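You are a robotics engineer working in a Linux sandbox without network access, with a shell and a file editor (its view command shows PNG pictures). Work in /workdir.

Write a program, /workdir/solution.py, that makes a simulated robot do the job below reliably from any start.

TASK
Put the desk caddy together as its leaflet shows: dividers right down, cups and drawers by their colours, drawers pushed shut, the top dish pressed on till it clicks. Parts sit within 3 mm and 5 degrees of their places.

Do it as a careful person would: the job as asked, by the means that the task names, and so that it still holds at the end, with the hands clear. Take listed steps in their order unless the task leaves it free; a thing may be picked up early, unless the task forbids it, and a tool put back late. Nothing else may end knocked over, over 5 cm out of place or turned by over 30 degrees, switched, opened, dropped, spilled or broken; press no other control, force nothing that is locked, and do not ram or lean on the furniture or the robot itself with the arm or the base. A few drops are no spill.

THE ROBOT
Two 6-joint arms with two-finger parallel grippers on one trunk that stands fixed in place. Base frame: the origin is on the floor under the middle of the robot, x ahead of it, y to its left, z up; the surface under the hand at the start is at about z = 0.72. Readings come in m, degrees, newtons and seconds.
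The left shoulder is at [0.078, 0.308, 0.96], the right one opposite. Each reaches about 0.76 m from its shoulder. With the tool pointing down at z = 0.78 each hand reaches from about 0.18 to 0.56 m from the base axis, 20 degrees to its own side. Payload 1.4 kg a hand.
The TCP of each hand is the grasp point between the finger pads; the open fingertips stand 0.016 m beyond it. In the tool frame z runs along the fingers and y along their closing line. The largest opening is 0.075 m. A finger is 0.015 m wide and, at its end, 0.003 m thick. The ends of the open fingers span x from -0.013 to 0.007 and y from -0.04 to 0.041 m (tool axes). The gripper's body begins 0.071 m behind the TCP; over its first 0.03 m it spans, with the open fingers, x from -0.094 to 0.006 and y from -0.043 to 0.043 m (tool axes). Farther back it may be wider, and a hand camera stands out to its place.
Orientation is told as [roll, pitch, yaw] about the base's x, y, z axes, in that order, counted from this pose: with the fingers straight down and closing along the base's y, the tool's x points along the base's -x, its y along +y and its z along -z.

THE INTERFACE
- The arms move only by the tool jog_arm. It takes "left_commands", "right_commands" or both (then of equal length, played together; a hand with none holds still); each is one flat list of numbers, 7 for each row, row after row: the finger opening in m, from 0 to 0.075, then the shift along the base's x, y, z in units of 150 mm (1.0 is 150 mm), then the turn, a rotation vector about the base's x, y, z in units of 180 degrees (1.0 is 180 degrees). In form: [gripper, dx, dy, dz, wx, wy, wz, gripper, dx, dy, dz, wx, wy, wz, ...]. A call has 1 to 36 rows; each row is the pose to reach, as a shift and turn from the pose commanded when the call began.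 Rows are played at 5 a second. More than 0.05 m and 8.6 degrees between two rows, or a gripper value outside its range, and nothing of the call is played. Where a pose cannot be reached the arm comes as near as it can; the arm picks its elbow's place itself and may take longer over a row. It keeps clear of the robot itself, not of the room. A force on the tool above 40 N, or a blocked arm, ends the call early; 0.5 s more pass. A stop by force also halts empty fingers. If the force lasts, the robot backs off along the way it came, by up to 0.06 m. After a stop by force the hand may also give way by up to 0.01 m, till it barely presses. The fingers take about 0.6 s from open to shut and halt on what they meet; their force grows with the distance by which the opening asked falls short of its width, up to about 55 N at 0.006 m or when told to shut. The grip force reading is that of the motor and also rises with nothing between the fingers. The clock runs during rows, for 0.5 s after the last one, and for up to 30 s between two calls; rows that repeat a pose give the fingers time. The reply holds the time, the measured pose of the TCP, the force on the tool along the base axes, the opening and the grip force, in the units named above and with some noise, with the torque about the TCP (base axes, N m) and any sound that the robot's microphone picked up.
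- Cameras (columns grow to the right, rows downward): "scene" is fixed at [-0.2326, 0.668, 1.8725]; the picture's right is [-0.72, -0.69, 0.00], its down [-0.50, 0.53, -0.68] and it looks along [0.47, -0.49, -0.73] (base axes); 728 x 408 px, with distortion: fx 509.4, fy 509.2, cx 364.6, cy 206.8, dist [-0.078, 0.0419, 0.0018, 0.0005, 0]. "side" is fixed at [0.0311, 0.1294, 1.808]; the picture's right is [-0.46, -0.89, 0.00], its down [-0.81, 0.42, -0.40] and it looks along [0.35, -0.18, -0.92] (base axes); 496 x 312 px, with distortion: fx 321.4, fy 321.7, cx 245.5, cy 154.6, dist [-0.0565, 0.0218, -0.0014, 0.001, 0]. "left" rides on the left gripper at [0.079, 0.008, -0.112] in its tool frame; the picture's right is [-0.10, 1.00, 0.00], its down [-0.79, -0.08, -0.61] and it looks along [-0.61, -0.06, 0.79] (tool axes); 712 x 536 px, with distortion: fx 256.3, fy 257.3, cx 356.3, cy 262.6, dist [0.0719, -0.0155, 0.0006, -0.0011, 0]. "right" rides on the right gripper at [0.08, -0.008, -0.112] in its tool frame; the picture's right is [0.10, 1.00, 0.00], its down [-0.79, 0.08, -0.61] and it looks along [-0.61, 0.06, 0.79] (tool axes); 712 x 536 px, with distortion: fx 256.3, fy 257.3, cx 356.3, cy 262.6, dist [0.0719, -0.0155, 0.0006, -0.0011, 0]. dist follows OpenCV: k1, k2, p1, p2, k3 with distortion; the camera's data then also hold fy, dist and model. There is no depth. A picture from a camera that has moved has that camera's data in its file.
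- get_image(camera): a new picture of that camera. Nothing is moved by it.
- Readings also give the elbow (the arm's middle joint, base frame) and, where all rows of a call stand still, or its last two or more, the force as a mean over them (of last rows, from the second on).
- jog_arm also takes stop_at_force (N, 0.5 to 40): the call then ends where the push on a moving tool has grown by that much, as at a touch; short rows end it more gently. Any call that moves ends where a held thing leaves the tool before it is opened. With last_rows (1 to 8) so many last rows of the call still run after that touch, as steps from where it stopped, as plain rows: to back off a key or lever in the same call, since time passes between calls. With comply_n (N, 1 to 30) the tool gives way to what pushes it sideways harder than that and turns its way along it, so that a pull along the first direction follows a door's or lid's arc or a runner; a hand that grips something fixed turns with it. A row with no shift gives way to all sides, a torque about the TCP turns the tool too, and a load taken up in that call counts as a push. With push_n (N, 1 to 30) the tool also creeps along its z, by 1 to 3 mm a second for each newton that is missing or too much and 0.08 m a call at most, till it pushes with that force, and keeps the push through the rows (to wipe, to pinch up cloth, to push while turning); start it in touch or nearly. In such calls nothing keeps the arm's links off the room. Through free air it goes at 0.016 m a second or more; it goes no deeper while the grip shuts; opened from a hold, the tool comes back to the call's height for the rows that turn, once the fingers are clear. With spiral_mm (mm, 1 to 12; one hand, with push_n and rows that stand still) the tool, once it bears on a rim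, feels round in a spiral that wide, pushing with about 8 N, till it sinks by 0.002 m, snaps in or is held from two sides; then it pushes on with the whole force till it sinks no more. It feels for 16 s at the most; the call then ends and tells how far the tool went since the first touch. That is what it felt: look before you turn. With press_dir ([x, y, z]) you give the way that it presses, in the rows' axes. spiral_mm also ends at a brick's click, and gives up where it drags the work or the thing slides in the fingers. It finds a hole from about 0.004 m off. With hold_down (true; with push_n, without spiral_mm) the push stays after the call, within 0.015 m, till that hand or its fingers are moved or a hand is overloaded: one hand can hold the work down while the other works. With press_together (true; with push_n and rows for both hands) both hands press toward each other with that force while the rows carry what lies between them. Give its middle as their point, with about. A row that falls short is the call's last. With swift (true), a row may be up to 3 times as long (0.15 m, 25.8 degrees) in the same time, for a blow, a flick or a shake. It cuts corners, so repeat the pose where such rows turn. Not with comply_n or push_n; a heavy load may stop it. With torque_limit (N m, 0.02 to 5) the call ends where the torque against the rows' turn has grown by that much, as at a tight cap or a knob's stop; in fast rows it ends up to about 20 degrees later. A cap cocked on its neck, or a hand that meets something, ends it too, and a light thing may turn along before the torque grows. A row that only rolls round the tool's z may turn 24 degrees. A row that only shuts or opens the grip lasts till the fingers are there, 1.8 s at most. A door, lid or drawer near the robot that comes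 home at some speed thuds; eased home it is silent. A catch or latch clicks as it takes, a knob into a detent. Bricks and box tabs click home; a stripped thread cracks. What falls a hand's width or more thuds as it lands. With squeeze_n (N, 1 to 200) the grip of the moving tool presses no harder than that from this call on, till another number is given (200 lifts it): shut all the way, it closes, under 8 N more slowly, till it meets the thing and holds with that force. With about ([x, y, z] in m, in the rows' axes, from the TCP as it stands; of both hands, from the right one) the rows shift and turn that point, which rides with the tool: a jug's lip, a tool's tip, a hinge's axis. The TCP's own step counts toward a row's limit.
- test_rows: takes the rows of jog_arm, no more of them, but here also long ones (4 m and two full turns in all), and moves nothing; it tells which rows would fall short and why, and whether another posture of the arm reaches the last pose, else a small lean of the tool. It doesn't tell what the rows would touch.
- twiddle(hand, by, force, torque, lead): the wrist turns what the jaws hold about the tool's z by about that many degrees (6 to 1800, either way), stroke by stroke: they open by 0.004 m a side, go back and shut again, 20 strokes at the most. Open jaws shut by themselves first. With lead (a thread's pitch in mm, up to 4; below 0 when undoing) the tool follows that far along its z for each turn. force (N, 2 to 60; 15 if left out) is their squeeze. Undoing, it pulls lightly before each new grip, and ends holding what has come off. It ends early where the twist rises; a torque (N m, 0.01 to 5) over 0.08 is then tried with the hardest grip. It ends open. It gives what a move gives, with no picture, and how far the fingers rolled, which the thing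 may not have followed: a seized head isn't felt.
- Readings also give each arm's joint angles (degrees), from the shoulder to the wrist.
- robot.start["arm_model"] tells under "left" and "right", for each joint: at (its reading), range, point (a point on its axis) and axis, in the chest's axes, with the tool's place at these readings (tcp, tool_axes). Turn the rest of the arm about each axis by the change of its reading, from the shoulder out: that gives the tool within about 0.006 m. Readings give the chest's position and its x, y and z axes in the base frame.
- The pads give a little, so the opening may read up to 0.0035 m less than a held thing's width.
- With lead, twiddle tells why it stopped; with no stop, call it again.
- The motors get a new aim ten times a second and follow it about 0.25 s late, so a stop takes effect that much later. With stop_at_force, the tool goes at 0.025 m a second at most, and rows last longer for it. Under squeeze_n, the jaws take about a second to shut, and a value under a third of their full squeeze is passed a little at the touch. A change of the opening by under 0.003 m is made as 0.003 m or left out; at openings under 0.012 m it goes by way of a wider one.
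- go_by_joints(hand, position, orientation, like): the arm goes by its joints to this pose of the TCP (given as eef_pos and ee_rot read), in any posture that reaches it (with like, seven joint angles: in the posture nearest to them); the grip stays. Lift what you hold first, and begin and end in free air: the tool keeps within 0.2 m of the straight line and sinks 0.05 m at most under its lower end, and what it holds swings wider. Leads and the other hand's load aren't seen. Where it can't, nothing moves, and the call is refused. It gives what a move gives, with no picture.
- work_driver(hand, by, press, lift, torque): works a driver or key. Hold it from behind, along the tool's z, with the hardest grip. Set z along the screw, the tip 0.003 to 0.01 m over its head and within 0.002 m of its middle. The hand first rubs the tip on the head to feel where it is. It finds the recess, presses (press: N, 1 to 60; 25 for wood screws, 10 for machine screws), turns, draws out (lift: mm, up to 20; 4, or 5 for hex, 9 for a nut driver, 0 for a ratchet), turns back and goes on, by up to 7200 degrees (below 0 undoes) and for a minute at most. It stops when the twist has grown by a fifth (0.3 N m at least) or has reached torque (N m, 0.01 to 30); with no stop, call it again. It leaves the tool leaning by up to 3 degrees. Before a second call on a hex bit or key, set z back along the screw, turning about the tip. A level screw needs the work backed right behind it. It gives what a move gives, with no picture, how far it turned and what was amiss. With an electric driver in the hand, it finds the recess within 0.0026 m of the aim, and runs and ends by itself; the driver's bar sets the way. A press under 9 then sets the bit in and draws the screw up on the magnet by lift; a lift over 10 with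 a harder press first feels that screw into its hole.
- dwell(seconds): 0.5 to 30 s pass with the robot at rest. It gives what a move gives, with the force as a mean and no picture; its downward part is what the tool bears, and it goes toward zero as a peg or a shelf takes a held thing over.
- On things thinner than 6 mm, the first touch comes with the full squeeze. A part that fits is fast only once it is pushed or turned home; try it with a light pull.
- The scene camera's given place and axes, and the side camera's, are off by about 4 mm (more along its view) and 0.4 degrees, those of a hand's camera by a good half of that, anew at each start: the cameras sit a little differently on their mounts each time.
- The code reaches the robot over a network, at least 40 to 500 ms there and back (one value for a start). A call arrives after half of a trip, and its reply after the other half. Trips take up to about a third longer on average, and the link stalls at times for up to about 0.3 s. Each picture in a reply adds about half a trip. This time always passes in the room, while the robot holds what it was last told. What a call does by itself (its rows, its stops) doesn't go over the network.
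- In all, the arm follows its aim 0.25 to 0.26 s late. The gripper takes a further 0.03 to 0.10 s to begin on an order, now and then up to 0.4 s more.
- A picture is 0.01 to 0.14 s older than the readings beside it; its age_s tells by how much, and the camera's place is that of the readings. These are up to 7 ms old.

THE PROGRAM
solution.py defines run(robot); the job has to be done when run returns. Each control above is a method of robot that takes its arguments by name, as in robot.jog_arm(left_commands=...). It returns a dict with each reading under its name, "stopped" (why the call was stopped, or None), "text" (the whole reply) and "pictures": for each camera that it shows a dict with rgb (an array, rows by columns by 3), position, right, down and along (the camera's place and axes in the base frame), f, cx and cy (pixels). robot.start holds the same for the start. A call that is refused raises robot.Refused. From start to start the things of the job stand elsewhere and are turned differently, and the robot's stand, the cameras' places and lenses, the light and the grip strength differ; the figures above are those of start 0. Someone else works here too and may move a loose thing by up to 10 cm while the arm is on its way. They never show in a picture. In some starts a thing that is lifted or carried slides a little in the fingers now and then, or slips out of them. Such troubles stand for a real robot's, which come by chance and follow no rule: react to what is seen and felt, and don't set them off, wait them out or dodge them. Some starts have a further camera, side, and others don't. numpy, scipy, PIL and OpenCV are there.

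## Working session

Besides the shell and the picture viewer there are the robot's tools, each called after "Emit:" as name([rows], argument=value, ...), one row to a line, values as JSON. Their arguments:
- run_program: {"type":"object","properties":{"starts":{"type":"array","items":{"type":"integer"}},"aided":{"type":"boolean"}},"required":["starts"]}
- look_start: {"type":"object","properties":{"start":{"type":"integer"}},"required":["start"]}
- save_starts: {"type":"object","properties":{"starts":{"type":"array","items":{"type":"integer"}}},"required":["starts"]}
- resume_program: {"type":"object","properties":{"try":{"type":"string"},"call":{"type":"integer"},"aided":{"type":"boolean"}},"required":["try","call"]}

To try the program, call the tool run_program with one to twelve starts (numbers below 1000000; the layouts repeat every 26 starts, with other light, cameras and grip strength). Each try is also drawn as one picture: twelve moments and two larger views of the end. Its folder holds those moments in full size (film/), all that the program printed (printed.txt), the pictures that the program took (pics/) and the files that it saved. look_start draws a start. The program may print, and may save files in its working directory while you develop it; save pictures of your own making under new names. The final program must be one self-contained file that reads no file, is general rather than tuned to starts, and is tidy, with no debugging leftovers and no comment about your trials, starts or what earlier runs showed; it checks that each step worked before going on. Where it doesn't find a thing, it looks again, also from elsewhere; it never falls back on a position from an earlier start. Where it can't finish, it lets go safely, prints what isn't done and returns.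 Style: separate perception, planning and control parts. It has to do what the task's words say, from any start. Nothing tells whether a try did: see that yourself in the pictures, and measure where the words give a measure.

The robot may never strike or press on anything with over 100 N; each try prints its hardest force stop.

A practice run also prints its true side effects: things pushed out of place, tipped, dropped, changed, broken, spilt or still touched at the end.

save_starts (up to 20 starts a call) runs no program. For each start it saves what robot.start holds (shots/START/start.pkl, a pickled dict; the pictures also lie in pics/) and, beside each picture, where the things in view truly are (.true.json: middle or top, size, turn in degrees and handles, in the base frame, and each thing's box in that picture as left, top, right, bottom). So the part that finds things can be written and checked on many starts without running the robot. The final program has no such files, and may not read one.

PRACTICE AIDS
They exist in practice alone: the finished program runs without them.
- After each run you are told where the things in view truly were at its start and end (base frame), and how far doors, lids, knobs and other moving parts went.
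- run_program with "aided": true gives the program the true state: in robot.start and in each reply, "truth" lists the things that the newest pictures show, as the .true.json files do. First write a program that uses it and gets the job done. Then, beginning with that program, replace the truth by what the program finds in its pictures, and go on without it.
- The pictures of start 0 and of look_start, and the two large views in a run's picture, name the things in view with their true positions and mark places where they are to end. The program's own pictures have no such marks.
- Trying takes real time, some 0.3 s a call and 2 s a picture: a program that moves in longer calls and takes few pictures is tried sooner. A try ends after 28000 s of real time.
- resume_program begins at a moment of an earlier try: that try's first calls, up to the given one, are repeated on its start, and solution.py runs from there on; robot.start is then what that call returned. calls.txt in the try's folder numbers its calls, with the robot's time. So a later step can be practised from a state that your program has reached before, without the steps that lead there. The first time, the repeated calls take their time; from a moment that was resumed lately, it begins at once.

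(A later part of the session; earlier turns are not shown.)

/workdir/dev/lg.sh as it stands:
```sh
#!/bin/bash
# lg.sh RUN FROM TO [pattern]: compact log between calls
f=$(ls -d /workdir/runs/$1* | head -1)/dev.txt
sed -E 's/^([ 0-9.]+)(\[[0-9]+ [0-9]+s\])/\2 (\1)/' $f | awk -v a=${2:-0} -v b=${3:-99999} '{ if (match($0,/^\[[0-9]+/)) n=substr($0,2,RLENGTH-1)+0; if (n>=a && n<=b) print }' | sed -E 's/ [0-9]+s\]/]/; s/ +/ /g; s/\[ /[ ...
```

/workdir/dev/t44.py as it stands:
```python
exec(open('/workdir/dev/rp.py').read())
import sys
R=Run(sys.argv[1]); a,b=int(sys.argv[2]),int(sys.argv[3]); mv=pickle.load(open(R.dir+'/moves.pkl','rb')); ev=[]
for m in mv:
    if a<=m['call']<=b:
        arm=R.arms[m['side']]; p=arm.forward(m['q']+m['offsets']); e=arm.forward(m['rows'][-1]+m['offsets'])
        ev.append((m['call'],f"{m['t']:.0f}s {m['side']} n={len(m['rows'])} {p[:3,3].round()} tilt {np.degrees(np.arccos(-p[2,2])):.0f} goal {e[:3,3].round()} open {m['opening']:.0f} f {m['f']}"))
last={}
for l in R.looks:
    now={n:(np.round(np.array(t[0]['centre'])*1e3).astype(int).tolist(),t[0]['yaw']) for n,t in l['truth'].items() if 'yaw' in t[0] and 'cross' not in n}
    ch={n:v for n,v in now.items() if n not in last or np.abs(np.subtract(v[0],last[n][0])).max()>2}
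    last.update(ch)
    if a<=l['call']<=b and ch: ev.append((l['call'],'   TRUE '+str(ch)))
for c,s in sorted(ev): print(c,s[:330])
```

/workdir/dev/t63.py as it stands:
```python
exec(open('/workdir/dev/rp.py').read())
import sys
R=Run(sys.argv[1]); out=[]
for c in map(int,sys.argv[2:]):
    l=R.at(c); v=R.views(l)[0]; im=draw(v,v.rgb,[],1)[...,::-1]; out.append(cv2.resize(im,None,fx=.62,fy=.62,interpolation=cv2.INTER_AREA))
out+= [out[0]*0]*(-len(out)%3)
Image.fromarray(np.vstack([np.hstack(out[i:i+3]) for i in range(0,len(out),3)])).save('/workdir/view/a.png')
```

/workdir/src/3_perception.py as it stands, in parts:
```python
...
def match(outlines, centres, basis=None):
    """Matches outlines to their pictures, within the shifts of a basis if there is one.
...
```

View /workdir/runs/038_start77/film.png

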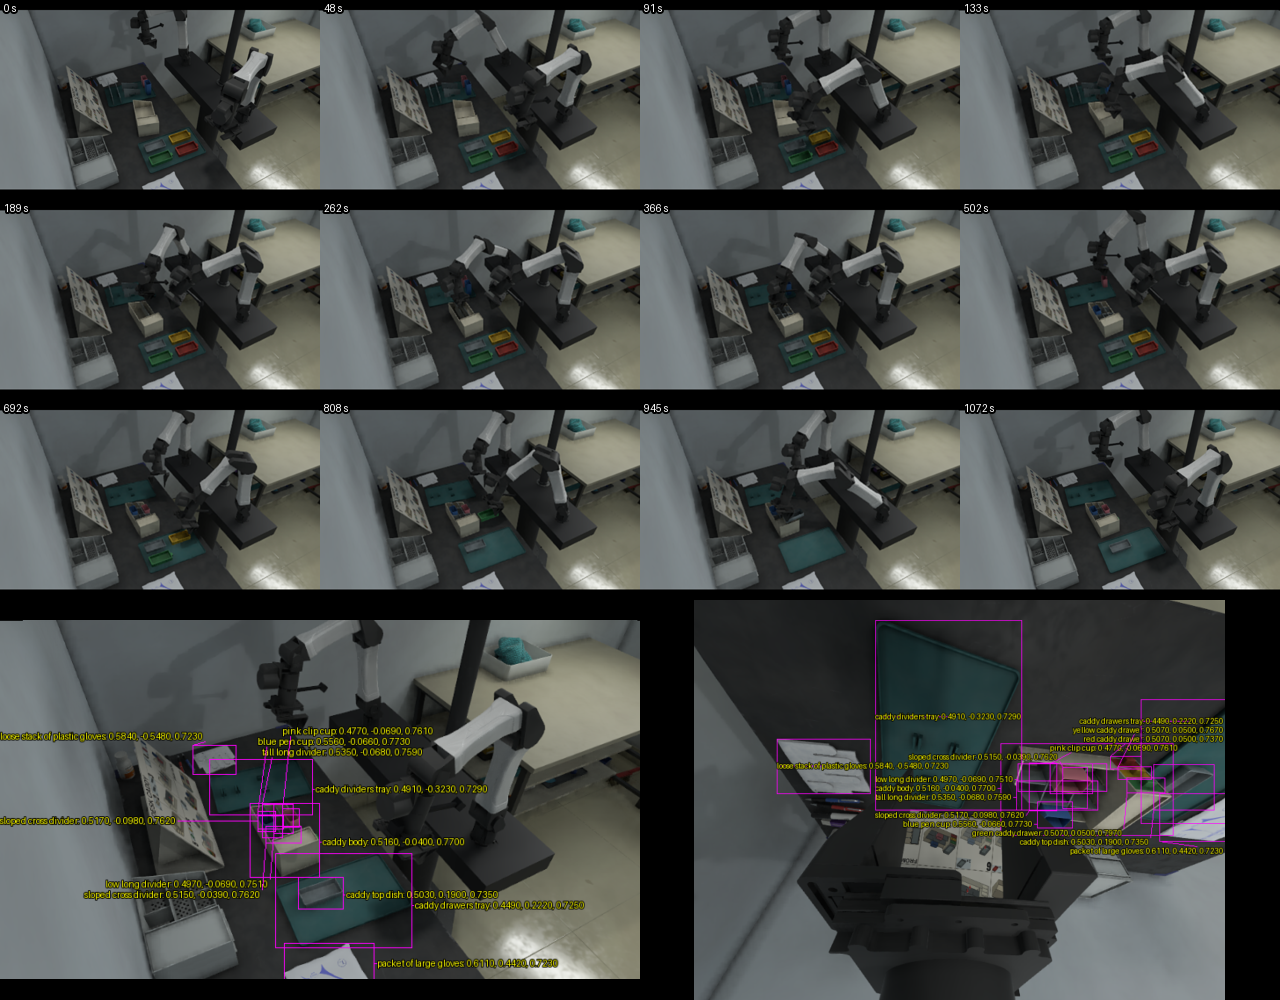

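```bash
cd /workdir/dev; W=260 ./lg.sh 038_start77 505 566; python3 t44.py 038_start77 522 541 | cut -c1-220
```

```text
[506] look body=0.69/684 green d=0.65/62 moved [-0.2 -1.1 0.1 -0.2 -0.1 -0.2] body [1.2 -0.7 0.1] | [-0.2 -42 0.1 -0.2 -0.1 -0.2] true [-0.9 -43.4 0.2] yaw 0
[510] pushed 24 [0.9 -0.2 0.8 -0.2 -0.1 -0.2]
[513] look body=0.70/702 green d=0.70/56 moved [0.1 -2.4 0.1 -0.1 -0.1 0.1] | [0.1 -20.4 0.1 -0.1 -0.1 0.1] true [-0.5 -21.4 0.2] yaw 0
[516] pushed 26.4 [2.4 -0.3 -0.6 -0.4 0.2 0.1]
[520] look body=0.70/740 green d=0.76/48 | [0 0.2 0 -0.1 0 -0] true [-0.1 -0.4 0.2] yaw 1
[520] SEATED? green drawer 0.2 0.1 true [-0.1 -0.4 0.2] yaw 1
[522] grasp top dish lean 0 tilt 30.0 ease 70.3
[525] look drawers=0.66/219 top dis=0.84/211
[527] look drawers=0.63/233 top dis=0.40/226 moved [-13.5 -3.3 -0.5 -0.8 -0.1 0]
[529] look drawers=0.68/185 top dis=0.39/207 moved [-0.1 1 0.1 0.1 0 -0.2]
[531] look drawers=0.70/166 top dis=0.37/214 moved [-0.1 -5 -0.3 0 -0.1 0.1]
[537] gripped 52.7 [0.2 0.8 0.8 0 0 -0]
[541] look body=0.55/798 top dis=0.32/190 moved [1.3 -1.1 3.2 3.5 -1.1 -0.2] body [-1.1 1.1 -0.1] | [2.1 -5.9 40.3 -0.9 2.8 -0] true [5.1 -52.5 41] yaw 0 tilt 5
[541] SETBACK the top dish or the body was not seen
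[547] look body=0.71/386
[550] look body=0.54/804 top dis=0.33/196 moved [0.1 -2.8 -1.7 -2.5 -0.3 -0.1] body [-1.8 0.5 0.1] | [2.3 -7 36 -6.8 3.4 -0.2] true [4.1 -49.5 41] yaw -1 tilt 8
[550] SETBACK the top dish or the body was not seen
[556] look body=0.70/376
[561] look body=0.57/806 top dis=0.37/212 moved [0 -10.2 -0.3 -0.2 -0.2 -0] | [-2.9 -15.6 36.5 -4.9 3.9 -0.1] true [0.1 -48.4 39] yaw 0 tilt 7
[564] look body=0.57/706 top dis=0.31/236 body [-0.8 0.2 0] | [-2.2 -5.1 11.2 -4.5 4.7 0.1] true [0.3 -37.4 13] yaw 0 tilt 7
[564] SETBACK the top dish or the body was not seen
522 878s right n=7 [ 345. -156.  919.] tilt 40 goal [ 348. -156.  925.] open 68 f [-0.2, 0.2, -1.2]
523 880s left n=4 [338. 310. 960.] tilt 10 goal [337. 310. 961.] open 75 f [0.4, -0.9, 0.0]
524 883s left n=16 [533. 151. 821.] tilt 30 goal [531. 151. 814.] open 75 f [-0.6, -0.6, 0.5]
526 886s left n=6 [534. 152. 801.] tilt 30 goal [531. 152. 792.] open 75 f [0.0, -0.4, 1.5]
527    TRUE {'top dish': ([473, 191, 735], -93.0)}
528 889s left n=8 [532. 165. 769.] tilt 29 goal [530. 168. 762.] open 75 f [1.6, -0.4, 0.2]
530 891s left n=6 [533. 166. 747.] tilt 29 goal [530. 168. 741.] open 75 f [0.9, -0.2, 0.6]
532 894s left n=6 [524. 168. 744.] tilt 28 goal [527. 167. 751.] open 75 f [1.4, -0.7, 0.5]
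533 895s left n=4 [525. 167. 745.] tilt 29 goal [527. 167. 751.] open 75 f [2.8, -1.1, -0.3]
534 897s left n=4 [525. 168. 744.] tilt 29 goal [529. 168. 752.] open 75 f [0.0, -0.5, -0.1]
535 898s left n=4 [525. 167. 745.] tilt 29 goal [529. 166. 753.] open 75 f [-0.5, 1.0, -0.1]
536 900s left n=4 [526. 168. 746.] tilt 29 goal [531. 167. 754.] open 75 f [0.0, -0.6, -0.8]
537 903s left n=4 [527. 168. 746.] tilt 29 goal [531. 167. 754.] open 53 f [0.4, -0.8, -0.5]
538 905s left n=9 [525. 168. 767.] tilt 28 goal [530. 166. 779.] open 53 f [0.3, -0.4, -1.6]
539 909s left n=14 [511.  22. 876.] tilt 26 goal [511.  22. 874.] open 53 f [-2.3, 1.9, 0.9]
541    TRUE {'top dish': ([462, 44, 866], -89.0)}
```

```bash
cd /workdir/dev; cat rp.py; cat hooks.py
```

```text
"""replay of looks"""
exec(open('/workdir/dev/off.py').read())
import json,os,copy
from PIL import Image
def dev_pose(M): return np.r_[M[:3, 3], Rotation.from_matrix(M[:3, :3]).as_euler('xyz', degrees=True)]
def dev_say(*a): pass
def dev_fit(*a,**k): pass
def dev_before(*a,**k): pass
def dev_reply(*a,**k): pass
def dev_guess(*a): pass
def dev_seek(*a): pass
def dev_found(*a): pass
def dev_tool(arm, T): return f'{T[:3, 3].round()} tilt {np.degrees(np.arccos(-T[2, 2])):.0f} camlow {T[2, 0] < 0} ease {arm.ease(T):.0f}'
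def dev_inspected(*a): pass
class Run:
    def __init__(s,name):
        s.dir=sorted(glob.glob(f'/workdir/runs/{name}*'))[0]; s.looks=pickle.load(open(s.dir+'/looks.pkl','rb'))
        s.files=[f for f in sorted(glob.glob(s.dir+'/pics/*.json'),key=lambda f:int(os.path.basename(f).split('_')[0])) if not os.path.basename(f).startswith('000') and 'true' not in f]
        s.pos=np.array([np.r_[j['position'],j['along'],j['age_s']] for j in (json.load(open(f)) for f in s.files)])
        s.kit=Kit(); s.things={t.name:t for t in [s.kit.body,s.kit.dividers_tray,s.kit.drawers_tray]+s.kit.parts}
        class R: pass
        r=R(); r.start={'pictures':{}}
        for h in('left','right'):
            r.start.update({h+'_eef_pos':[.3,.3 if h=='left' else -.3,1],h+'_ee_rot':[0,0,0],h+'_opening':.075}); r.start['pictures'][h]=json.load(open(sorted(glob.glob('/workdir/runs/*_'+s.dir.split('_')[-1]+f'/pics/000_{h}.json'))[0]))
        s.arms={h:Arm(r,h) for h in('right','left')}; s.scene=Scene(s.kit,list(s.arms.values()))
    def at(s,call):
        return next(l for l in s.looks if l['call']>=call)
    def restore(s,st):
        for n,(p,l) in st['things'].items():
            s.things[n].parent=s.things.get(p) or s.arms.get(p); s.things[n].local=l.copy()
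        for h,d in st['arms'].items():
            a=s.arms[h]
            for k,v in d.items(): setattr(a,k,copy.copy(v))
            for f,side in zip(a.fingers,(-1,1)): f.local=at(y=side*a.opening/2)
        s.scene.known=[s.things[n] for n in st['known']]
    def rgb(s,p):
        i=norm(s.pos-np.r_[p['position'],p['along'],p['age_s']],axis=1).argmin(); return np.array(Image.open(s.files[i][:-5]+'.png').convert('RGB'))
    def views(s,l,when='after'):
        s.restore(l['after'] if when=='after' else l['before']['state']); out=[]
        for h,p in l['pics'].items():
            p=dict(p,rgb=s.rgb(p)); v=View(p,s.arms[h],s.scene.known+[t for a in s.arms.values() for t in(*a.fingers,a.palm)]); v.rgb=p['rgb']; out.append(v)
        return out
    def node(s,n): return s.things.get(n) or s.arms[n]
    def refit(s,l,**k):
        vs=s.views(l,'before'); b=l['before']
        return vs,fit_edges([([s.things[n] for n in g],[v for v in vs if v.owner.side in hs]) for g,hs in b['stages']],{s.node(n):d for n,d in b['doubts'].items()},**k)
    def show(s,vs,names,focus=None,sc=3,size=(640,520),raw=False):
        out=[]
        for v in vs:
            im=draw(v,v.rgb,[] if raw else [s.things[n] for n in names],sc); t=s.things[focus or names[-1]]
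            c=(v.size-1-v.project(apply(t.pose,t.shape.middle)))*sc; x=int(np.clip(c[0]-size[0]/2,0,im.shape[1]-size[0])); y=int(np.clip(c[1]-size[1]/2,0,im.shape[0]-size[1]))
            out.append(im[y:y+size[1],x:x+size[0]])
        return out
def pic_of_call(r,call):
    """the picture taken by a get_image call"""
    gs=[int(l.split()[0]) for l in open(r.dir+'/calls.txt') if 'get_image' in l]
    f=r.files[gs.index(call)]; p=json.load(open(f)); p['rgb']=np.array(Image.open(f[:-5]+'.png').convert('RGB')); return p,f.split('_')[-1][:-5]
def view_of_call(r,call):
    p,h=pic_of_call(r,call); a=r.arms[h]; a.joints=a.inverse(camera_pose(p)@inv(a.told_mount)); a.local=np.eye(4)
    v=View(p,a,r.scene.known+[t for a in r.arms.values() for t in(*a.fingers,a.palm)]); v.rgb=p['rgb']; return v


# ---------------------------------------------------------------- development hooks
import pickle, time, traceback, copy
np.set_printoptions(precision=1, suppress=True, linewidth=220)
DEV = dict(truth={}, calls=0, t=0, log=open('dev.txt', 'w'), looks=[], moves=[], job=None)
TN = {'caddy body': 'body', 'caddy dividers tray': 'dividers tray', 'caddy drawers tray': 'drawers tray', 'blue pen cup': 'blue cup', 'pink clip cup': 'pink cup', 'red caddy drawer': 'red drawer', 'yellow caddy drawer': 'yellow drawer', 'green caddy drawer': 'green drawer', 'caddy top dish': 'top dish'}
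class DevRobot:
    def __init__(s, r): s.r = r; s.start = r.start; s.Refused = r.Refused
    def __getattr__(s, n):
        def call(**k):
            DEV['calls'] += 1; rep = getattr(s.r, n)(**k); DEV['t'] = rep.get('t', DEV['t'])
            if rep.get('truth'):
                got = {}
                for t in rep['truth']: got.setdefault(TN.get(t['name'], t['name']), []).append(t)
                DEV['truth'].update(got)
            if n == 'get_image': rep['pictures'][k['camera']]['call'] = DEV['calls']; DEV['pic_' + k['camera']] = {a: b for a, b in rep['pictures'][k['camera']].items() if a != 'rgb'}
            return rep
        return call
def dev_say(*a):
    print(f"[{DEV['calls']} {DEV['t']:.0f}s]", *[f'{v:.1f}' if isinstance(v, float) else v for v in a], file=DEV['log'], flush=True)
def dev_pose(M): return np.r_[M[:3, 3], Rotation.from_matrix(M[:3, :3]).as_euler('xyz', degrees=True)]
def dev_reply(arm, r, rows):
    DEV['moves'].append(dict(call=DEV['calls'], side=arm.side, rows=np.array(rows), q=arm.joints, t=r['t'], f=r[arm.side + '_ft_force'], opening=arm.opening, offsets=arm.offsets))
    ex = [l for l in r['text'].split('\n') if l.strip() and not l.startswith(('left_', 'right_', 'chest', 't:', 'left joints', 'right joints', 'truth'))]
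    if ex or r['stopped']: dev_say('   REPLY', r['stopped'], [e[:200] for e in ex if e != r['stopped']], r[arm.side + '_ft_force'], arm.opening, dev_pose(arm.pose)[:3])
def dev_settle(arm, pose, probe, k):
    DEV['log'].write(f"{'' if k else '    settle'} {norm(apply(arm.pose, probe) - apply(pose, probe), axis=1).max():.1f}")
def dev_truth(job, part):
    b = DEV['truth'].get('body'); ts = DEV['truth'].get('sloped cross divider' if 'cross' in part.name else part.name)
    if not b or not ts: return ''
    B = at(*np.array(b[0]['centre'][:2]) * 1e3, DESK, yaw=b[0]['yaw']); S = inv(B @ job.kit.seats[part.name])
    d, t = min(((apply(S, np.array(t['centre']) * 1e3) - part.shape.middle, t) for t in ts), key=lambda p: norm(p[0]))
    return f"true {d} yaw {t['yaw'] - b[0]['yaw']:.0f} tilt {t.get('tilt')}"
def dev_state():
    job = DEV['job']; k = job.kit; things = [k.body, k.dividers_tray, k.drawers_tray] + k.parts
    return dict(things={t.name: (getattr(t.parent, 'name', None) or getattr(t.parent, 'side', None), t.local) for t in things},
                arms={s: {f: copy.copy(getattr(a, f)) for f in ('joints', 'offsets', 'mount', 'told_mount', 'local', 'opening', 'aim', 'asked_opening')} for s, a in job.arms.items()}, known=[t.name for t in job.scene.known])
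def dev_name(n): return getattr(n, 'name', None) or n.side
def dev_before(views, stages, doubts):
    DEV['before'] = dict(state=dev_state(), stages=[([t.name for t in g], [v.owner.side for v in vs]) for g, vs in stages], doubts={dev_name(n): d for n, d in doubts.items()})
def dev_fit(kind, views, fit, part=None):
    job = DEV['job']; DEV['looks'].append(dict(kind=kind, call=DEV['calls'], pics={v.owner.side: DEV['pic_' + v.owner.side] for v in views}, after=dev_state(), before=DEV.pop('before', None), truth=dict(DEV['truth']), support={t.name: s for t, s in fit.support.items()}))
    msg = ' '.join(f'{t.name[:7]}={s:.2f}/{fit.amount[t]:.0f}' for t, s in fit.support.items() if kind == 'sight' and t.parent is None or kind != 'sight' and (t is part or t.parent is None))
    if part is not None:
        was = DEV['looks'][-1]['before']['state']['things']; mv = dev_pose(inv(was[part.name][1]) @ part.local); mb = dev_pose(inv(was['body'][1]) @ job.body.local)[[0, 1, 5]]; msg += f" moved {mv}" * int(abs(mv).max() > .8) + f" body {mb}" * int(abs(mb).max() > .8)
        if part.parent and part.parent not in job.trays.values(): msg += f' | {dev_pose(inv(job.seat(part)) @ part.pose)} {dev_truth(job, part)}'
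    dev_say(' ', kind, msg)
def dev_tool(arm, T): return f"{T[:3, 3].round()} tilt {np.degrees(np.arccos(-T[2, 2])):.0f} camlow {T[2, 0] < 0} ease {arm.ease(T):.0f}"
def dev_guess(thing, fit, group): DEV.setdefault('guesses', []).append(round(fit.overall(group), 2))
def dev_seek(view, part, *a):
    DEV['guesses'] = []; h = view.owner.side
    DEV['looks'].append(dict(kind='seek', call=DEV['calls'], pics={h: DEV['pic_' + h]}, after=dev_state(), before=None, truth=dict(DEV['truth']), support={}, seek=(part.name, *a)))
def dev_where(part):
    t = (DEV['truth'].get(part.name) or [{}])[0]
    return f"mid {apply(part.pose, part.shape.middle)} up {part.pose[2, :3]} z {part.pose[:3, 2]} yaw {yaw_of(part.pose):.0f} TRUE {t.get('centre')} {t.get('yaw')} {t.get('tilt')}"
def dev_found(part, found): dev_say('  seek', part.name, found, max(DEV['guesses']) * 100, dev_where(part))
def dev_inspected(part, votes): dev_say('  inspected', votes, dev_where(part))
def run(robot):
    t0 = time.process_time()
    try:
        DEV['job'] = job = Assembler(DevRobot(robot)); job.assemble()
    except Exception:
        dev_say('CRASH', traceback.format_exc()); print('CRASH', traceback.format_exc()[-600:])
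    dev_say('END cpu', time.process_time() - t0); pickle.dump(DEV['looks'], open('looks.pkl', 'wb')); pickle.dump(DEV['moves'], open('moves.pkl', 'wb'))
```

```bash
cd /workdir/dev; cat > t70.py <<'EOF'
import glob,re,collections,numpy as np
S=collections.defaultdict(list); H=collections.defaultdict(list); drops=[]
for d in sorted(glob.glob('/workdir/runs/0[23]*')):
    n=int(d.split('/')[-1][:3])
    if n not in(26,27,32,38): continue
    prev=None
    for l in open(d+'/dev.txt'):
        if 'grasp' in l: prev=None; k=0
        m=re.match(r'\[(\d+) .*look (drawers|divider)=([\d.]+)/(\d+) (.{7})=([\d.]+)/(\d+)(.*)',l)
        if m:
            s=float(m[6]); S[m[5]].append((s,d[-11:],m[1],m[7],m[8][:50]))
            if prev: drops.append((s/prev,s,m[5],d[-11:],m[1],m[8][:60]))
            prev=max(prev or 0,s)
        m=re.match(r'\[(\d+) .*look body=([\d.]+)/(\d+) (.{7})=([\d.]+)/(\d+)(.*)',l)
        if m and int(m[6])>100: H[m[4]].append((float(m[5]),d[-11:],m[1],m[6]))
for k,v in S.items():
    v.sort(); print(k,len(v),np.percentile([x[0] for x in v],[2,10,50,90]).round(2)); print('    ',[x[:3] for x in v[:7]])
drops.sort()
for x in drops[:30]: print(x)
for k,v in H.items():
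    v.sort(); print(k,len(v),np.percentile([x[0] for x in v],[2,10,50,90]).round(2)); print('    ',[x[:3] for x in v[:7]])
EOF
python3 t70.py
```

```text
low lon 198 [0.59 0.65 0.74 0.81]
     [(0.55, '038_start94', '69'), (0.57, '026_start55', '69'), (0.58, '038_start95', '70'), (0.59, '026_start52', '70'), (0.59, '027_start64', '69'), (0.59, '027_start68', '69'), (0.59, '038_start87', '69')]
tall lo 192 [0.66 0.7  0.76 0.81]
     [(0.63, '027_start69', '118'), (0.63, '038_start95', '105'), (0.64, '026_start58', '101'), (0.64, '032_start84', '104'), (0.66, '027_start65', '102'), (0.66, '027_start69', '114'), (0.67, '027_start68', '101')]
left cr 192 [0.5  0.61 0.74 0.8 ]
     [(0.46, '032_start84', '137'), (0.47, '032_start79', '123'), (0.48, '038_start95', '156'), (0.49, '032_start82', '148'), (0.5, '026_start53', '120'), (0.5, '032_start83', '134'), (0.51, '026_start60', '164')]
right c 192 [0.5  0.59 0.74 0.79]
     [(0.43, '032_start83', '167'), (0.44, '027_start68', '170'), (0.48, '026_start59', '229'), (0.49, '038_start88', '171'), (0.5, '027_start67', '153'), (0.51, '026_start55', '172'), (0.52, '027_start64', '175')]
blue cu 192 [0.43 0.45 0.55 0.6 ]
     [(0.4, '026_start59', '262'), (0.42, '027_start66', '277'), (0.42, '027_start71', '201'), (0.43, '038_start87', '203'), (0.43, '038_start94', '245'), (0.44, '026_start52', '207'), (0.44, '027_start63', '203')]
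pink cu 201 [0.39 0.62 0.7  0.73]
     [(0.35, '038_start95', '351'), (0.38, '038_start95', '318'), (0.38, '038_start95', '320'), (0.39, '038_start95', '316'), (0.39, '038_start95', '349'), (0.4, '038_start95', '347'), (0.57, '038_start95', '287')]
red dra 198 [0.7  0.72 0.78 0.8 ]
     [(0.12, '027_start70', '283'), (0.46, '027_start70', '294'), (0.69, '026_start53', '429'), (0.69, '027_start70', '305'), (0.7, '026_start53', '372'), (0.7, '026_start61', '297'), (0.7, '032_start84', '300')]
yellow  197 [0.56 0.69 0.75 0.77]
     [(0.06, '038_start91', '433'), (0.07, '038_start87', '337'), (0.07, '038_start91', '444'), (0.11, '038_start87', '348'), (0.6, '038_start91', '462'), (0.64, '038_start87', '367'), (0.66, '026_start60', '358')]
green d 190 [0.44 0.64 0.7  0.73]
     [(0.05, '026_start59', '477'), (0.07, '027_start65', '410'), (0.09, '026_start59', '488'), (0.09, '027_start65', '421'), (0.54, '027_start65', '432'), (0.6, '026_start59', '500'), (0.62, '026_start60', '419')]
top dis 183 [0.4  0.68 0.79 0.84]
     [(0.05, '026_start55', '492'), (0.09, '026_start55', '481'), (0.37, '038_start77', '531'), (0.39, '038_start77', '529'), (0.4, '038_start77', '527'), (0.58, '026_start52', '481'), (0.58, '032_start84', '492')]
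(0.06097560975609757, 0.05, 'top dis', '026_start55', '492', '')
(0.07142857142857144, 0.05, 'green d', '026_start59', '477', '')
(0.09722222222222224, 0.07, 'green d', '027_start65', '410', '')
(0.09722222222222224, 0.07, 'yellow ', '038_start87', '337', '')
(0.10975609756097561, 0.09, 'top dis', '026_start55', '481', '')
(0.125, 0.09, 'green d', '027_start65', '421', '')
(0.1285714285714286, 0.09, 'green d', '026_start59', '488', '')
(0.1527777777777778, 0.11, 'yellow ', '038_start87', '348', '')
(0.44047619047619047, 0.37, 'top dis', '038_start77', '531', ' moved [-0.1 -5.  -0.3 -0.  -0.1  0.1]')
(0.4642857142857143, 0.39, 'top dis', '038_start77', '529', ' moved [-0.1  1.   0.1  0.1 -0.  -0.2]')
(0.4761904761904762, 0.4, 'top dis', '038_start77', '527', ' moved [-13.5  -3.3  -0.5  -0.8  -0.1   0. ]')
(0.575, 0.46, 'left cr', '032_start84', '137', ' moved [-0.9 -0.9 -0.2 -0.   0.8 -0.3]')
(0.5789473684210527, 0.44, 'right c', '027_start68', '170', ' moved [ 1.8 -0.3  0.8  0.3 -1.1 -0.7]')
(0.589041095890411, 0.43, 'right c', '032_start83', '167', ' moved [-2.4 -0.2  0.  -0.   2.2  0.7]')
(0.5949367088607594, 0.47, 'left cr', '032_start79', '123', '')
(0.6049382716049382, 0.49, 'left cr', '032_start82', '148', '')
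(0.6075949367088607, 0.48, 'left cr', '038_start95', '156', ' moved [ 0.9  3.2  0.7 -0.  -0.8 -0.4]')
(0.6097560975609756, 0.5, 'left cr', '026_start53', '120', ' moved [-0.4  2.   0.7 -0.  -0.6 -0.5]')
(0.6153846153846153, 0.48, 'right c', '026_start59', '229', ' moved [ 2.2 -0.9 -0.   0.2  0.3 -0.6]')
(0.6557377049180328, 0.4, 'blue cu', '026_start59', '262', ' moved [-0.2  0.8 -0.2  0.1 -0.1 -1.1]')
(0.6582278481012658, 0.52, 'left cr', '038_start86', '161', ' moved [-0.3 -4.5 -0.1  0.1  0.1  0.1]')
(0.6582278481012658, 0.52, 'right c', '027_start64', '175', ' moved [ 1.9 -0.1  0.5  0.2 -1.1 -0.5]')
(0.6621621621621622, 0.49, 'right c', '038_start88', '171', ' moved [-2.  -0.2  0.  -0.   1.9  0.6]')
(0.6625, 0.53, 'left cr', '038_start85', '152', ' moved [-2.3 -0.9 -0.2 -0.   2.6  0.7]')
(0.6707317073170732, 0.55, 'left cr', '026_start56', '207', '')
(0.6756756756756757, 0.5, 'left cr', '032_start83', '134', ' moved [ 0.5 -1.9  0.4  0.1 -0.5 -0.1]')
(0.684931506849315, 0.5, 'right c', '027_start67', '153', ' moved [-1.4 -0.5  0.1 -0.   1.5  0.2]')
(0.6867469879518072, 0.57, 'right c', '027_start62', '177', ' moved [-2.5 -1.8 -0.2  0.   2.3  0.7]')
(0.6875, 0.55, 'low lon', '038_start94', '69', '')
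(0.6883116883116883, 0.53, 'right c', '032_start84', '169', ' moved [-2.4 -0.  -0.1 -0.   2.4  0.6]')
low lon 167 [0.46 0.49 0.59 0.65]
     [(0.41, '027_start67', '76'), (0.43, '027_start73', '92'), (0.45, '026_start59', '106'), (0.46, '026_start60', '94'), (0.46, '032_start65', '109'), (0.46, '038_start86', '102'), (0.47, '026_start58', '92')]
tall lo 202 [0.3  0.38 0.62 0.68]
     [(0.25, '027_start73', '128'), (0.27, '027_start63', '127'), (0.29, '032_start65', '145'), (0.29, '038_start93', '119'), (0.3, '027_start67', '112'), (0.3, '038_start87', '128'), (0.31, '027_start72', '160')]
left cr 60 [0.53 0.56 0.6  0.65]
     [(0.51, '026_start51', '187'), (0.53, '027_start67', '126'), (0.54, '038_start77', '152'), (0.55, '032_start77', '148'), (0.56, '032_start75', '166'), (0.56, '032_start75', '169'), (0.56, '038_start77', '155')]
right c 77 [0.52 0.55 0.6  0.65]
     [(0.49, '027_start67', '165'), (0.52, '026_start51', '222'), (0.52, '038_start77', '188'), (0.53, '027_start67', '162'), (0.53, '032_start77', '183'), (0.54, '027_start69', '194'), (0.54, '027_start73', '176')]
blue cu 190 [0.41 0.48 0.58 0.62]
     [(0.38, '027_start65', '233'), (0.39, '038_start86', '250'), (0.4, '027_start72', '273'), (0.4, '032_start65', '243'), (0.41, '038_start90', '257'), (0.41, '038_start91', '325'), (0.41, '038_start95', '243')]
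pink cu 188 [0.38 0.41 0.47 0.54]
     [(0.37, '026_start58', '286'), (0.37, '027_start64', '280'), (0.38, '032_start75', '280'), (0.38, '032_start78', '271'), (0.38, '032_start84', '263'), (0.38, '038_start94', '295'), (0.39, '026_start51', '298')]
red dra 430 [0.54 0.57 0.62 0.66]
     [(0.48, '026_start53', '262'), (0.51, '026_start53', '438'), (0.51, '027_start62', '307'), (0.51, '027_start67', '287'), (0.52, '032_start84', '331'), (0.53, '026_start58', '352'), (0.53, '026_start58', '355')]
yellow  394 [0.44 0.48 0.55 0.62]
     [(0.42, '032_start74', '435'), (0.43, '026_start59', '447'), (0.43, '032_start84', '392'), (0.43, '038_start86', '406'), (0.44, '027_start64', '385'), (0.44, '027_start73', '408'), (0.44, '032_start74', '432')]
green d 397 [0.51 0.52 0.56 0.62]
     [(0.47, '027_start67', '401'), (0.48, '032_start81', '455'), (0.49, '026_start60', '443'), (0.49, '027_start63', '442'), (0.5, '026_start52', '440'), (0.5, '026_start54', '433'), (0.5, '027_start63', '422')]
top dis 356 [0.34 0.41 0.51 0.62]
     [(0.1, '038_start77', '609'), (0.31, '038_start77', '564'), (0.32, '038_start77', '541'), (0.32, '038_start77', '622'), (0.33, '038_start77', '550'), (0.33, '038_start77', '577'), (0.34, '038_start77', '597')]
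```

```bash
cd /workdir/dev; W=260 ./lg.sh 038_start95 280 400; python3 t44.py 038_start95 288 296 | cut -c1-220;  python3 t44.py 038_start95 312 330 | cut -c1-220; python3 t63.py 038_start95 297 302 305 308 316 320
```

```text
[280] weigh 0.41/77 0.52/51
[282] weigh 0.59/85 0.45/46
[282] inspected [13.7 -1.3] mid [484.4 -166 752.1] up [-0.2 -1 0.2] z [-0.2 -1 0.2] yaw 172 TRUE [0.478, -0.181, 0.745] -100.0 84
[282] righting 0.1 pick [479 -189 762] tilt 24 camlow False ease 17 put [405 -145 782] tilt 55 camlow True ease 33 [405 -140 720 0 0 0]
[282] grasp pink cup lean 0 tilt 55.0 ease 17.2
[285] look divider=0.56/141 pink cu=0.59/120 moved [-3.1 1.7 -0.5 -2.9 -0.6 -0.2]
[287] look divider=0.59/151 pink cu=0.57/122 moved [-0.2 -2.3 0.1 -0.9 0.3 0.2]
[289] look divider=0.56/160 pink cu=0.60/123
[295] SETBACK the fingers met something near the pink cup
[302] look body=0.81/182
[304] look divider=0.56/243
[305] seek pink cup True 38.0 mid [465.2 -188.7 755.2] up [1 -0.1 0.2] z [1 -0.1 0.2] yaw -152 TRUE [0.478, -0.181, 0.745] -99.0 84
[307] seek pink cup True 42.0 mid [486.9 -168.9 745.5] up [0 -1 0.2] z [-0.1 -1 0.2] yaw 172 TRUE [0.478, -0.181, 0.745] -99.0 84
[309] weigh 0.61/38 0.47/54
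[311] weigh 0.39/80 0.49/52
[313] weigh 0.55/67 0.53/40
[313] inspected [8.1 6.3] mid [490 -166.4 745.4] up [-0.1 -1 0.2] z [-0.2 -1 0.2] yaw 173 TRUE [0.478, -0.181, 0.745] -99.0 84
[313] righting 0.3 pick [486 -189 756] tilt 38 camlow True ease 46 put [405 -145 782] tilt 40 camlow False ease 24 [405 -140 720 0 0 0]
[313] grasp pink cup lean 0 tilt 40.0 ease 46.0
[316] look divider=0.66/153 pink cu=0.39/81 moved [0 1.3 -0.5 -1.9 0.7 -1.6]
[318] look divider=0.64/167 pink cu=0.38/81 moved [-2.1 -0.8 -0.3 -0.2 2.4 1.4]
[320] look divider=0.62/209 pink cu=0.38/99 moved [0.1 -2.2 1.6 2.2 0 -1.2]
[326] SETBACK the fingers met something near the pink cup
[333] look body=0.66/276
[335] look divider=0.56/242
[336] seek pink cup True 39.0 mid [496.3 -167.2 737.3] up [0 -1 0.2] z [-0.1 -1 0.2] yaw 173 TRUE [0.478, -0.181, 0.745] -99.0 84
[338] seek pink cup True 50.0 mid [494 -168 740.3] up [-0.1 -1 0.2] z [-0.2 -1 0.2] yaw 172 TRUE [0.478, -0.181, 0.745] -99.0 84
[340] weigh 0.64/38 0.55/48
[342] weigh 0.40/73 0.48/54
[344] weigh 0.62/74 0.41/46
[344] inspected [16.4 4.5] mid [496.3 -167.4 737.2] up [-0.2 -1 0.2] z [-0.2 -1 0.2] yaw 173 TRUE [0.478, -0.181, 0.745] -99.0 84
[344] righting 1.5 pick [492 -190 748] tilt 37 camlow True ease 46 put [405 -145 782] tilt 40 camlow False ease 24 [405 -140 720 0 0 0]
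[344] grasp pink cup lean 0 tilt 40.0 ease 45.7
[347] look divider=0.56/180 pink cu=0.40/91 moved [1.2 -0.5 -2.4 -0.2 3.1 -2.6]
[349] look divider=0.56/191 pink cu=0.39/78
[351] look divider=0.54/236 pink cu=0.35/76 moved [-1.8 -0.4 -0.1 0.6 0.3 -0.3]
[357] SETBACK the fingers met something near the pink cup
[364] look body=0.74/280
[367] look divider=0.55/244
[368] seek pink cup True 35.0 mid [487.7 -170 751.8] up [-1 0 0] z [0.1 -1 0] yaw -17 TRUE [0.474, -0.183, 0.745] -82.0 88
[370] seek pink cup True 36.0 mid [471.7 -178.6 744.5] up [0.1 -1 0.2] z [1 0.2 0.2] yaw -79 TRUE [0.474, -0.183, 0.745] -82.0 88
[372] weigh 0.67/57 0.67/58
[374] weigh 0.47/58 0.21/107
[376] weigh 0.51/57 0.35/105
[376] inspected [17.1 -22.7] mid [473.6 -177.9 743.4] up [0.4 -0.9 0] z [1 0.2 0] yaw -81 TRUE [0.474, -0.183, 0.745] -82.0 88
[376] SETBACK the pink cup has fallen over and cannot be stood up
[383] look body=0.73/524
[385] look divider=0.57/235
[386] seek pink cup True 45.0 mid [457 -175.1 752.5] up [1 0 -0] z [0.1 -1 -0] yaw -74 TRUE [0.474, -0.183, 0.745] -82.0 88
[388] seek pink cup True 36.0 mid [474.2 -178.2 742.5] up [0.2 -1 0] z [1 0.2 0] yaw -79 TRUE [0.474, -0.183, 0.745] -82.0 88
[390] weigh 0.73/50 0.70/61
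[392] weigh 0.43/54 0.39/76
[394] weigh 0.48/54 0.38/79
[394] inspected [14.9 5.1] mid [474 -177.8 742.7] up [0.4 -0.9 0] z [1 0.2 0] yaw -81 TRUE [0.474, -0.183, 0.745] -82.0 88
[394] SETBACK the pink cup has fallen over and cannot be stood up
[395] END cpu 148.6
288 551s right n=7 [ 485. -191.  803.] tilt 27 goal [ 483. -191.  799.] open 71 f [0.7, 1.0, -0.3]
290 554s right n=10 [ 488. -182.  780.] tilt 30 goal [ 481. -190.  752.] open 71 f [-2.6, -1.5, 8.1]
291 558s right n=14 [ 487. -181.  780.] tilt 31 goal [ 481. -190.  752.] open 71 f [-2.8, -1.2, 9.3]
292 561s right n=14 [ 487. -180.  780.] tilt 31 goal [ 481. -190.  752.] open 71 f [-2.5, -0.7, 8.1]
293 565s right n=14 [ 487. -180.  780.] tilt 31 goal [ 481. -190.  752.] open 71 f [-1.9, -1.0, 7.6]
294 568s right n=14 [ 488. -180.  779.] tilt 31 goal [ 481. -190.  752.] open 71 f [-2.8, -0.4, 10.0]
295 572s right n=14 [ 487. -179.  779.] tilt 31 goal [ 481. -190.  752.] open 71 f [-2.1, -2.0, 8.3]
296 573s right n=3 [ 488. -177.  781.] tilt 32 goal [ 487. -179.  779.] open 71 f [1.1, -0.3, 1.9]
312 624s right n=15 [ 414. -189.  869.] tilt 12 goal [ 415. -188.  872.] open 71 f [0.9, 0.0, -0.2]
314 627s right n=4 [ 414. -189.  869.] tilt 12 goal [ 415. -188.  872.] open 71 f [1.5, 0.2, 0.5]
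315 632s right n=20 [ 486. -190.  849.] tilt 37 goal [ 484. -190.  842.] open 71 f [0.5, 0.5, 1.0]
317 634s right n=6 [ 485. -191.  824.] tilt 39 goal [ 483. -191.  820.] open 71 f [-0.2, 0.8, 0.7]
319 637s right n=7 [ 485. -190.  794.] tilt 40 goal [ 483. -188.  789.] open 71 f [0.0, 0.4, 0.8]
321 640s right n=9 [ 491. -176.  774.] tilt 42 goal [ 480. -190.  750.] open 71 f [-1.1, 1.5, 6.1]
322 644s right n=14 [ 490. -176.  774.] tilt 43 goal [ 479. -193.  749.] open 71 f [-1.9, 1.5, 6.7]
323 647s right n=14 [ 491. -176.  773.] tilt 43 goal [ 479. -193.  749.] open 71 f [-0.9, 2.0, 5.9]
324 650s right n=14 [ 490. -176.  773.] tilt 43 goal [ 479. -193.  749.] open 71 f [-3.4, 1.9, 6.4]
325 654s right n=14 [ 490. -175.  773.] tilt 43 goal [ 479. -193.  749.] open 71 f [0.4, 1.6, 5.7]
326 658s right n=14 [ 491. -175.  773.] tilt 43 goal [ 479. -193.  749.] open 71 f [-1.1, 2.2, 6.2]
327 659s right n=3 [ 492. -172.  775.] tilt 44 goal [ 491. -175.  773.] open 71 f [0.0, -0.3, 1.4]
328 660s right n=4 [ 488. -183.  783.] tilt 44 goal [ 488. -183.  789.] open 71 f [1.2, -0.3, -0.8]
329 664s right n=13 [ 488. -184.  866.] tilt 43 goal [ 490. -184.  875.] open 71 f [-0.1, -0.5, -0.6]
330 665s left n=3 [337. 308. 976.] tilt 10 goal [336. 309. 976.] open 75 f [0.8, 0.4, 0.3]
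```

View /workdir/view/a.png

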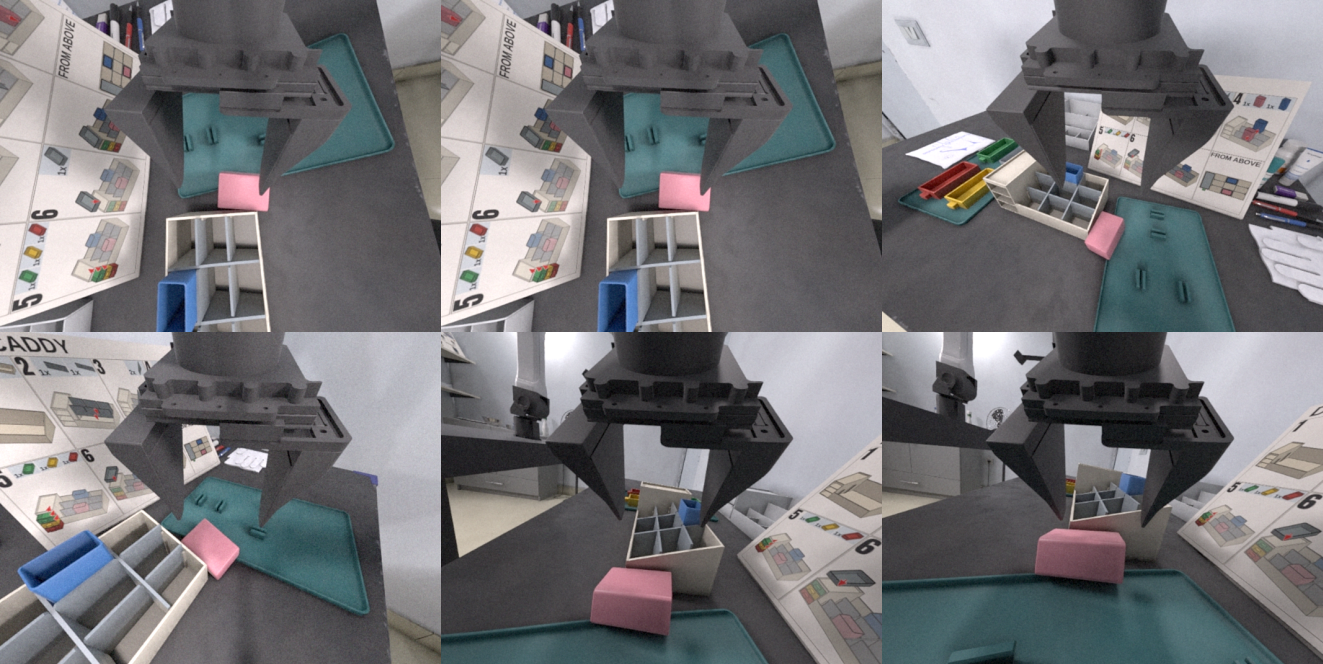

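```bash
cd /workdir/dev; cat t67.py; cat t65.py; cat off.py | head -40;  W=260 ./lg.sh 038_start95 255 280; python3 t44.py 038_start95 258 266 | cut -c1-220
```

```text
exec(open('/workdir/dev/rp.py').read())
import sys
R=Run(sys.argv[1]); part=R.things[sys.argv[2]]; out=[]
for c in map(int,sys.argv[3:]):
    l=R.at(c); v=R.views(l)[0]; rs=try_guesses(v,[part],l['seek'][1],doubt(2,.5),5.)
    f,P,a=max(rs,key=lambda r:r[0].overall([part])+(r[1][2,2]>.7)); part.put(P,None); v.owner.local=a
    out.append(R.show([v],[part.name],sc=4,size=(500,500))[0][...,::-1])
Image.fromarray(np.hstack(out)).save('/workdir/view/a.png')
exec(open('/workdir/dev/rp.py').read())
import sys
name=sys.argv[2]
R=Run(sys.argv[1]); part=R.things[name]
for c in map(int,sys.argv[3:]):
    l=R.at(c); _,x,y,reach=l['seek']; t=l['truth'][name][0]; print(c,reach,t['centre'],t['yaw'],t.get('tilt'),t['foot_top_z'])
    for PROPPED in (3.,5.,7.):
        v=R.views(l)[0]; R.scene.view=lambda a:v; G=[]; t0=time.time()
        def dev_guess(thing,fit,group): G.append((float(fit.overall(group)),thing.pose))
        R.scene.seek(v.owner,part,x,y,min(reach,90))
        G.sort(key=lambda g:-g[0])
        print('  ',PROPPED,f'{time.time()-t0:.0f}s',*[f"{o:.2f} {apply(P,part.shape.middle).round()} up{P[2,:3].round(2)} z{P[:2,2].round(1)} |" for o,P in G[:2]])
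"""offline helpers"""
import sys,glob,pickle,time; sys.path.insert(0,'/workdir/dev')
import logs
for f in sorted(glob.glob('/workdir/src/[1-9]_*.py')): exec(compile(open(f).read(),f,'exec'))
np.set_printoptions(precision=2,suppress=True,linewidth=200)
TN={'caddy body':'body','caddy dividers tray':'dividers tray','caddy drawers tray':'drawers tray','blue pen cup':'blue cup','pink clip cup':'pink cup','red caddy drawer':'red drawer','yellow caddy drawer':'yellow drawer','green caddy drawer':'green drawer','caddy top dish':'top dish'}
def tpose(t):
    M=at(t['centre'][0]*1e3,t['centre'][1]*1e3,t['foot_top_z'][0]*1e3,yaw=t['yaw'])
    return M@at(0,7) if 'caddy drawer' in t['name'] and 'tray' not in t['name'] else M
def truths(log):
    out={}
    for e in log:
        for t in e['rep'].get('truth') or []:
            if 'yaw' in t and 'foot_top_z' in t: out[TN.get(t['name'],t['name'])]=tpose(t)
    return out
def draw(view,rgb,things,s=2,crop=None):
    im=rgb[...,::-1].astype(float); im=(255*np.clip(im/np.percentile(im,99.5),0,1)**0.75).astype(np.uint8)
    im=cv2.resize(im,None,fx=s,fy=s,interpolation=cv2.INTER_CUBIC)
    for t in things:
        o=Outline(view,[t],4)
        if not len(o): continue
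        pl,st=o.find_steps(np.zeros(len(o)),3,3); _,_,lk=attract(pl,st,np.zeros(len(o)),1.)
        for u,l,w in zip(np.round((o.pixels+.5)*s-.5).astype(int),lk,o.worth): im[u[1]:u[1]+1+(s>1),u[0]:u[0]+1+(s>1)]=(0,255,0) if l>.4 else (0,0,255) if w>.45 else (255,0,255)
    return np.ascontiguousarray(im[::-1,::-1])
class Own:
    def __init__(s,p):
        st=p['state']; h=p['cam']; s.base=at(*np.array(st[h+'_eef_pos'])*1e3,*st[h+'_ee_rot'])@FINGERS_DOWN; s.mount=inv(s.base)@camera_pose(p); s.local=np.eye(4)
        s.hands=[Thing('hand',Shape([finger_corners(k)],False),COLOURS['black'],s,at(y=k*37.5)) for k in(-1,1)]+[Thing('hand',Shape([box(-97,10,-68,68,-110,-58)],False),COLOURS['black'],s)]
    pose=property(lambda s:s.base@s.local); camera=property(lambda s:s.pose@s.mount)
[255] look divider=0.57/370 pink cu=0.69/109
[257] look divider=0.57/318 pink cu=0.67/120
[259] look divider=0.57/275 pink cu=0.60/151
[260] gripped 53.2 [2.3 -0.3 1 0 0 -0]
[262] REPLY stopped in row 15 (right hand): the held thing left the tool; the commanded pose is now the measured one ['heard: thud'] [-0.8, 0.0, -0.1] 14.4 [473.7 -158.1 929.4]
[262] SETBACK the right arm stopped: stopped in row 15 (right hand): the held thing left the tool; the commanded pose is now the measured one
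[270] look body=0.75/435
[273] look divider=0.54/261
[274] seek pink cup True 42.0 mid [492.6 -168.1 741.3] up [-0.1 -1 0.2] z [-0.1 -1 0.2] yaw 173 TRUE [0.478, -0.181, 0.745] -100.0 84
[276] seek pink cup True 48.0 mid [491.1 -170.4 744.5] up [0 -1 0.2] z [-0.2 -1 0.2] yaw 171 TRUE [0.478, -0.181, 0.745] -100.0 84
[278] weigh 0.58/37 0.31/35
[280] weigh 0.41/77 0.52/51
258 474s right n=7 [ 336. -359.  796.] tilt 14 goal [ 334. -358.  793.] open 75 f [-0.3, -0.2, 0.5]
260 477s right n=4 [ 336. -359.  795.] tilt 14 goal [ 334. -358.  793.] open 53 f [-0.4, -0.7, 0.8]
261 480s right n=9 [ 337. -358.  820.] tilt 14 goal [ 340. -358.  825.] open 53 f [0.7, -0.2, -0.6]
262 485s right n=21 [ 474. -158.  929.] tilt 13 goal [478. -53. 905.] open 14 f [-0.8, 0.0, -0.1]
263 486s right n=3 [ 474. -159.  929.] tilt 13 goal [ 474. -158.  929.] open 0 f [-0.4, 0.5, 1.0]
264 488s right n=4 [ 474. -158.  929.] tilt 13 goal [ 474. -158.  929.] open 14 f [0.3, 0.0, 0.0]
265 489s right n=4 [ 470. -159.  941.] tilt 13 goal [ 470. -157.  950.] open 14 f [0.1, 0.3, 0.1]
266 490s right n=3 [ 470. -159.  941.] tilt 13 goal [ 470. -158.  947.] open 14 f [0.5, 0.2, 0.3]
```

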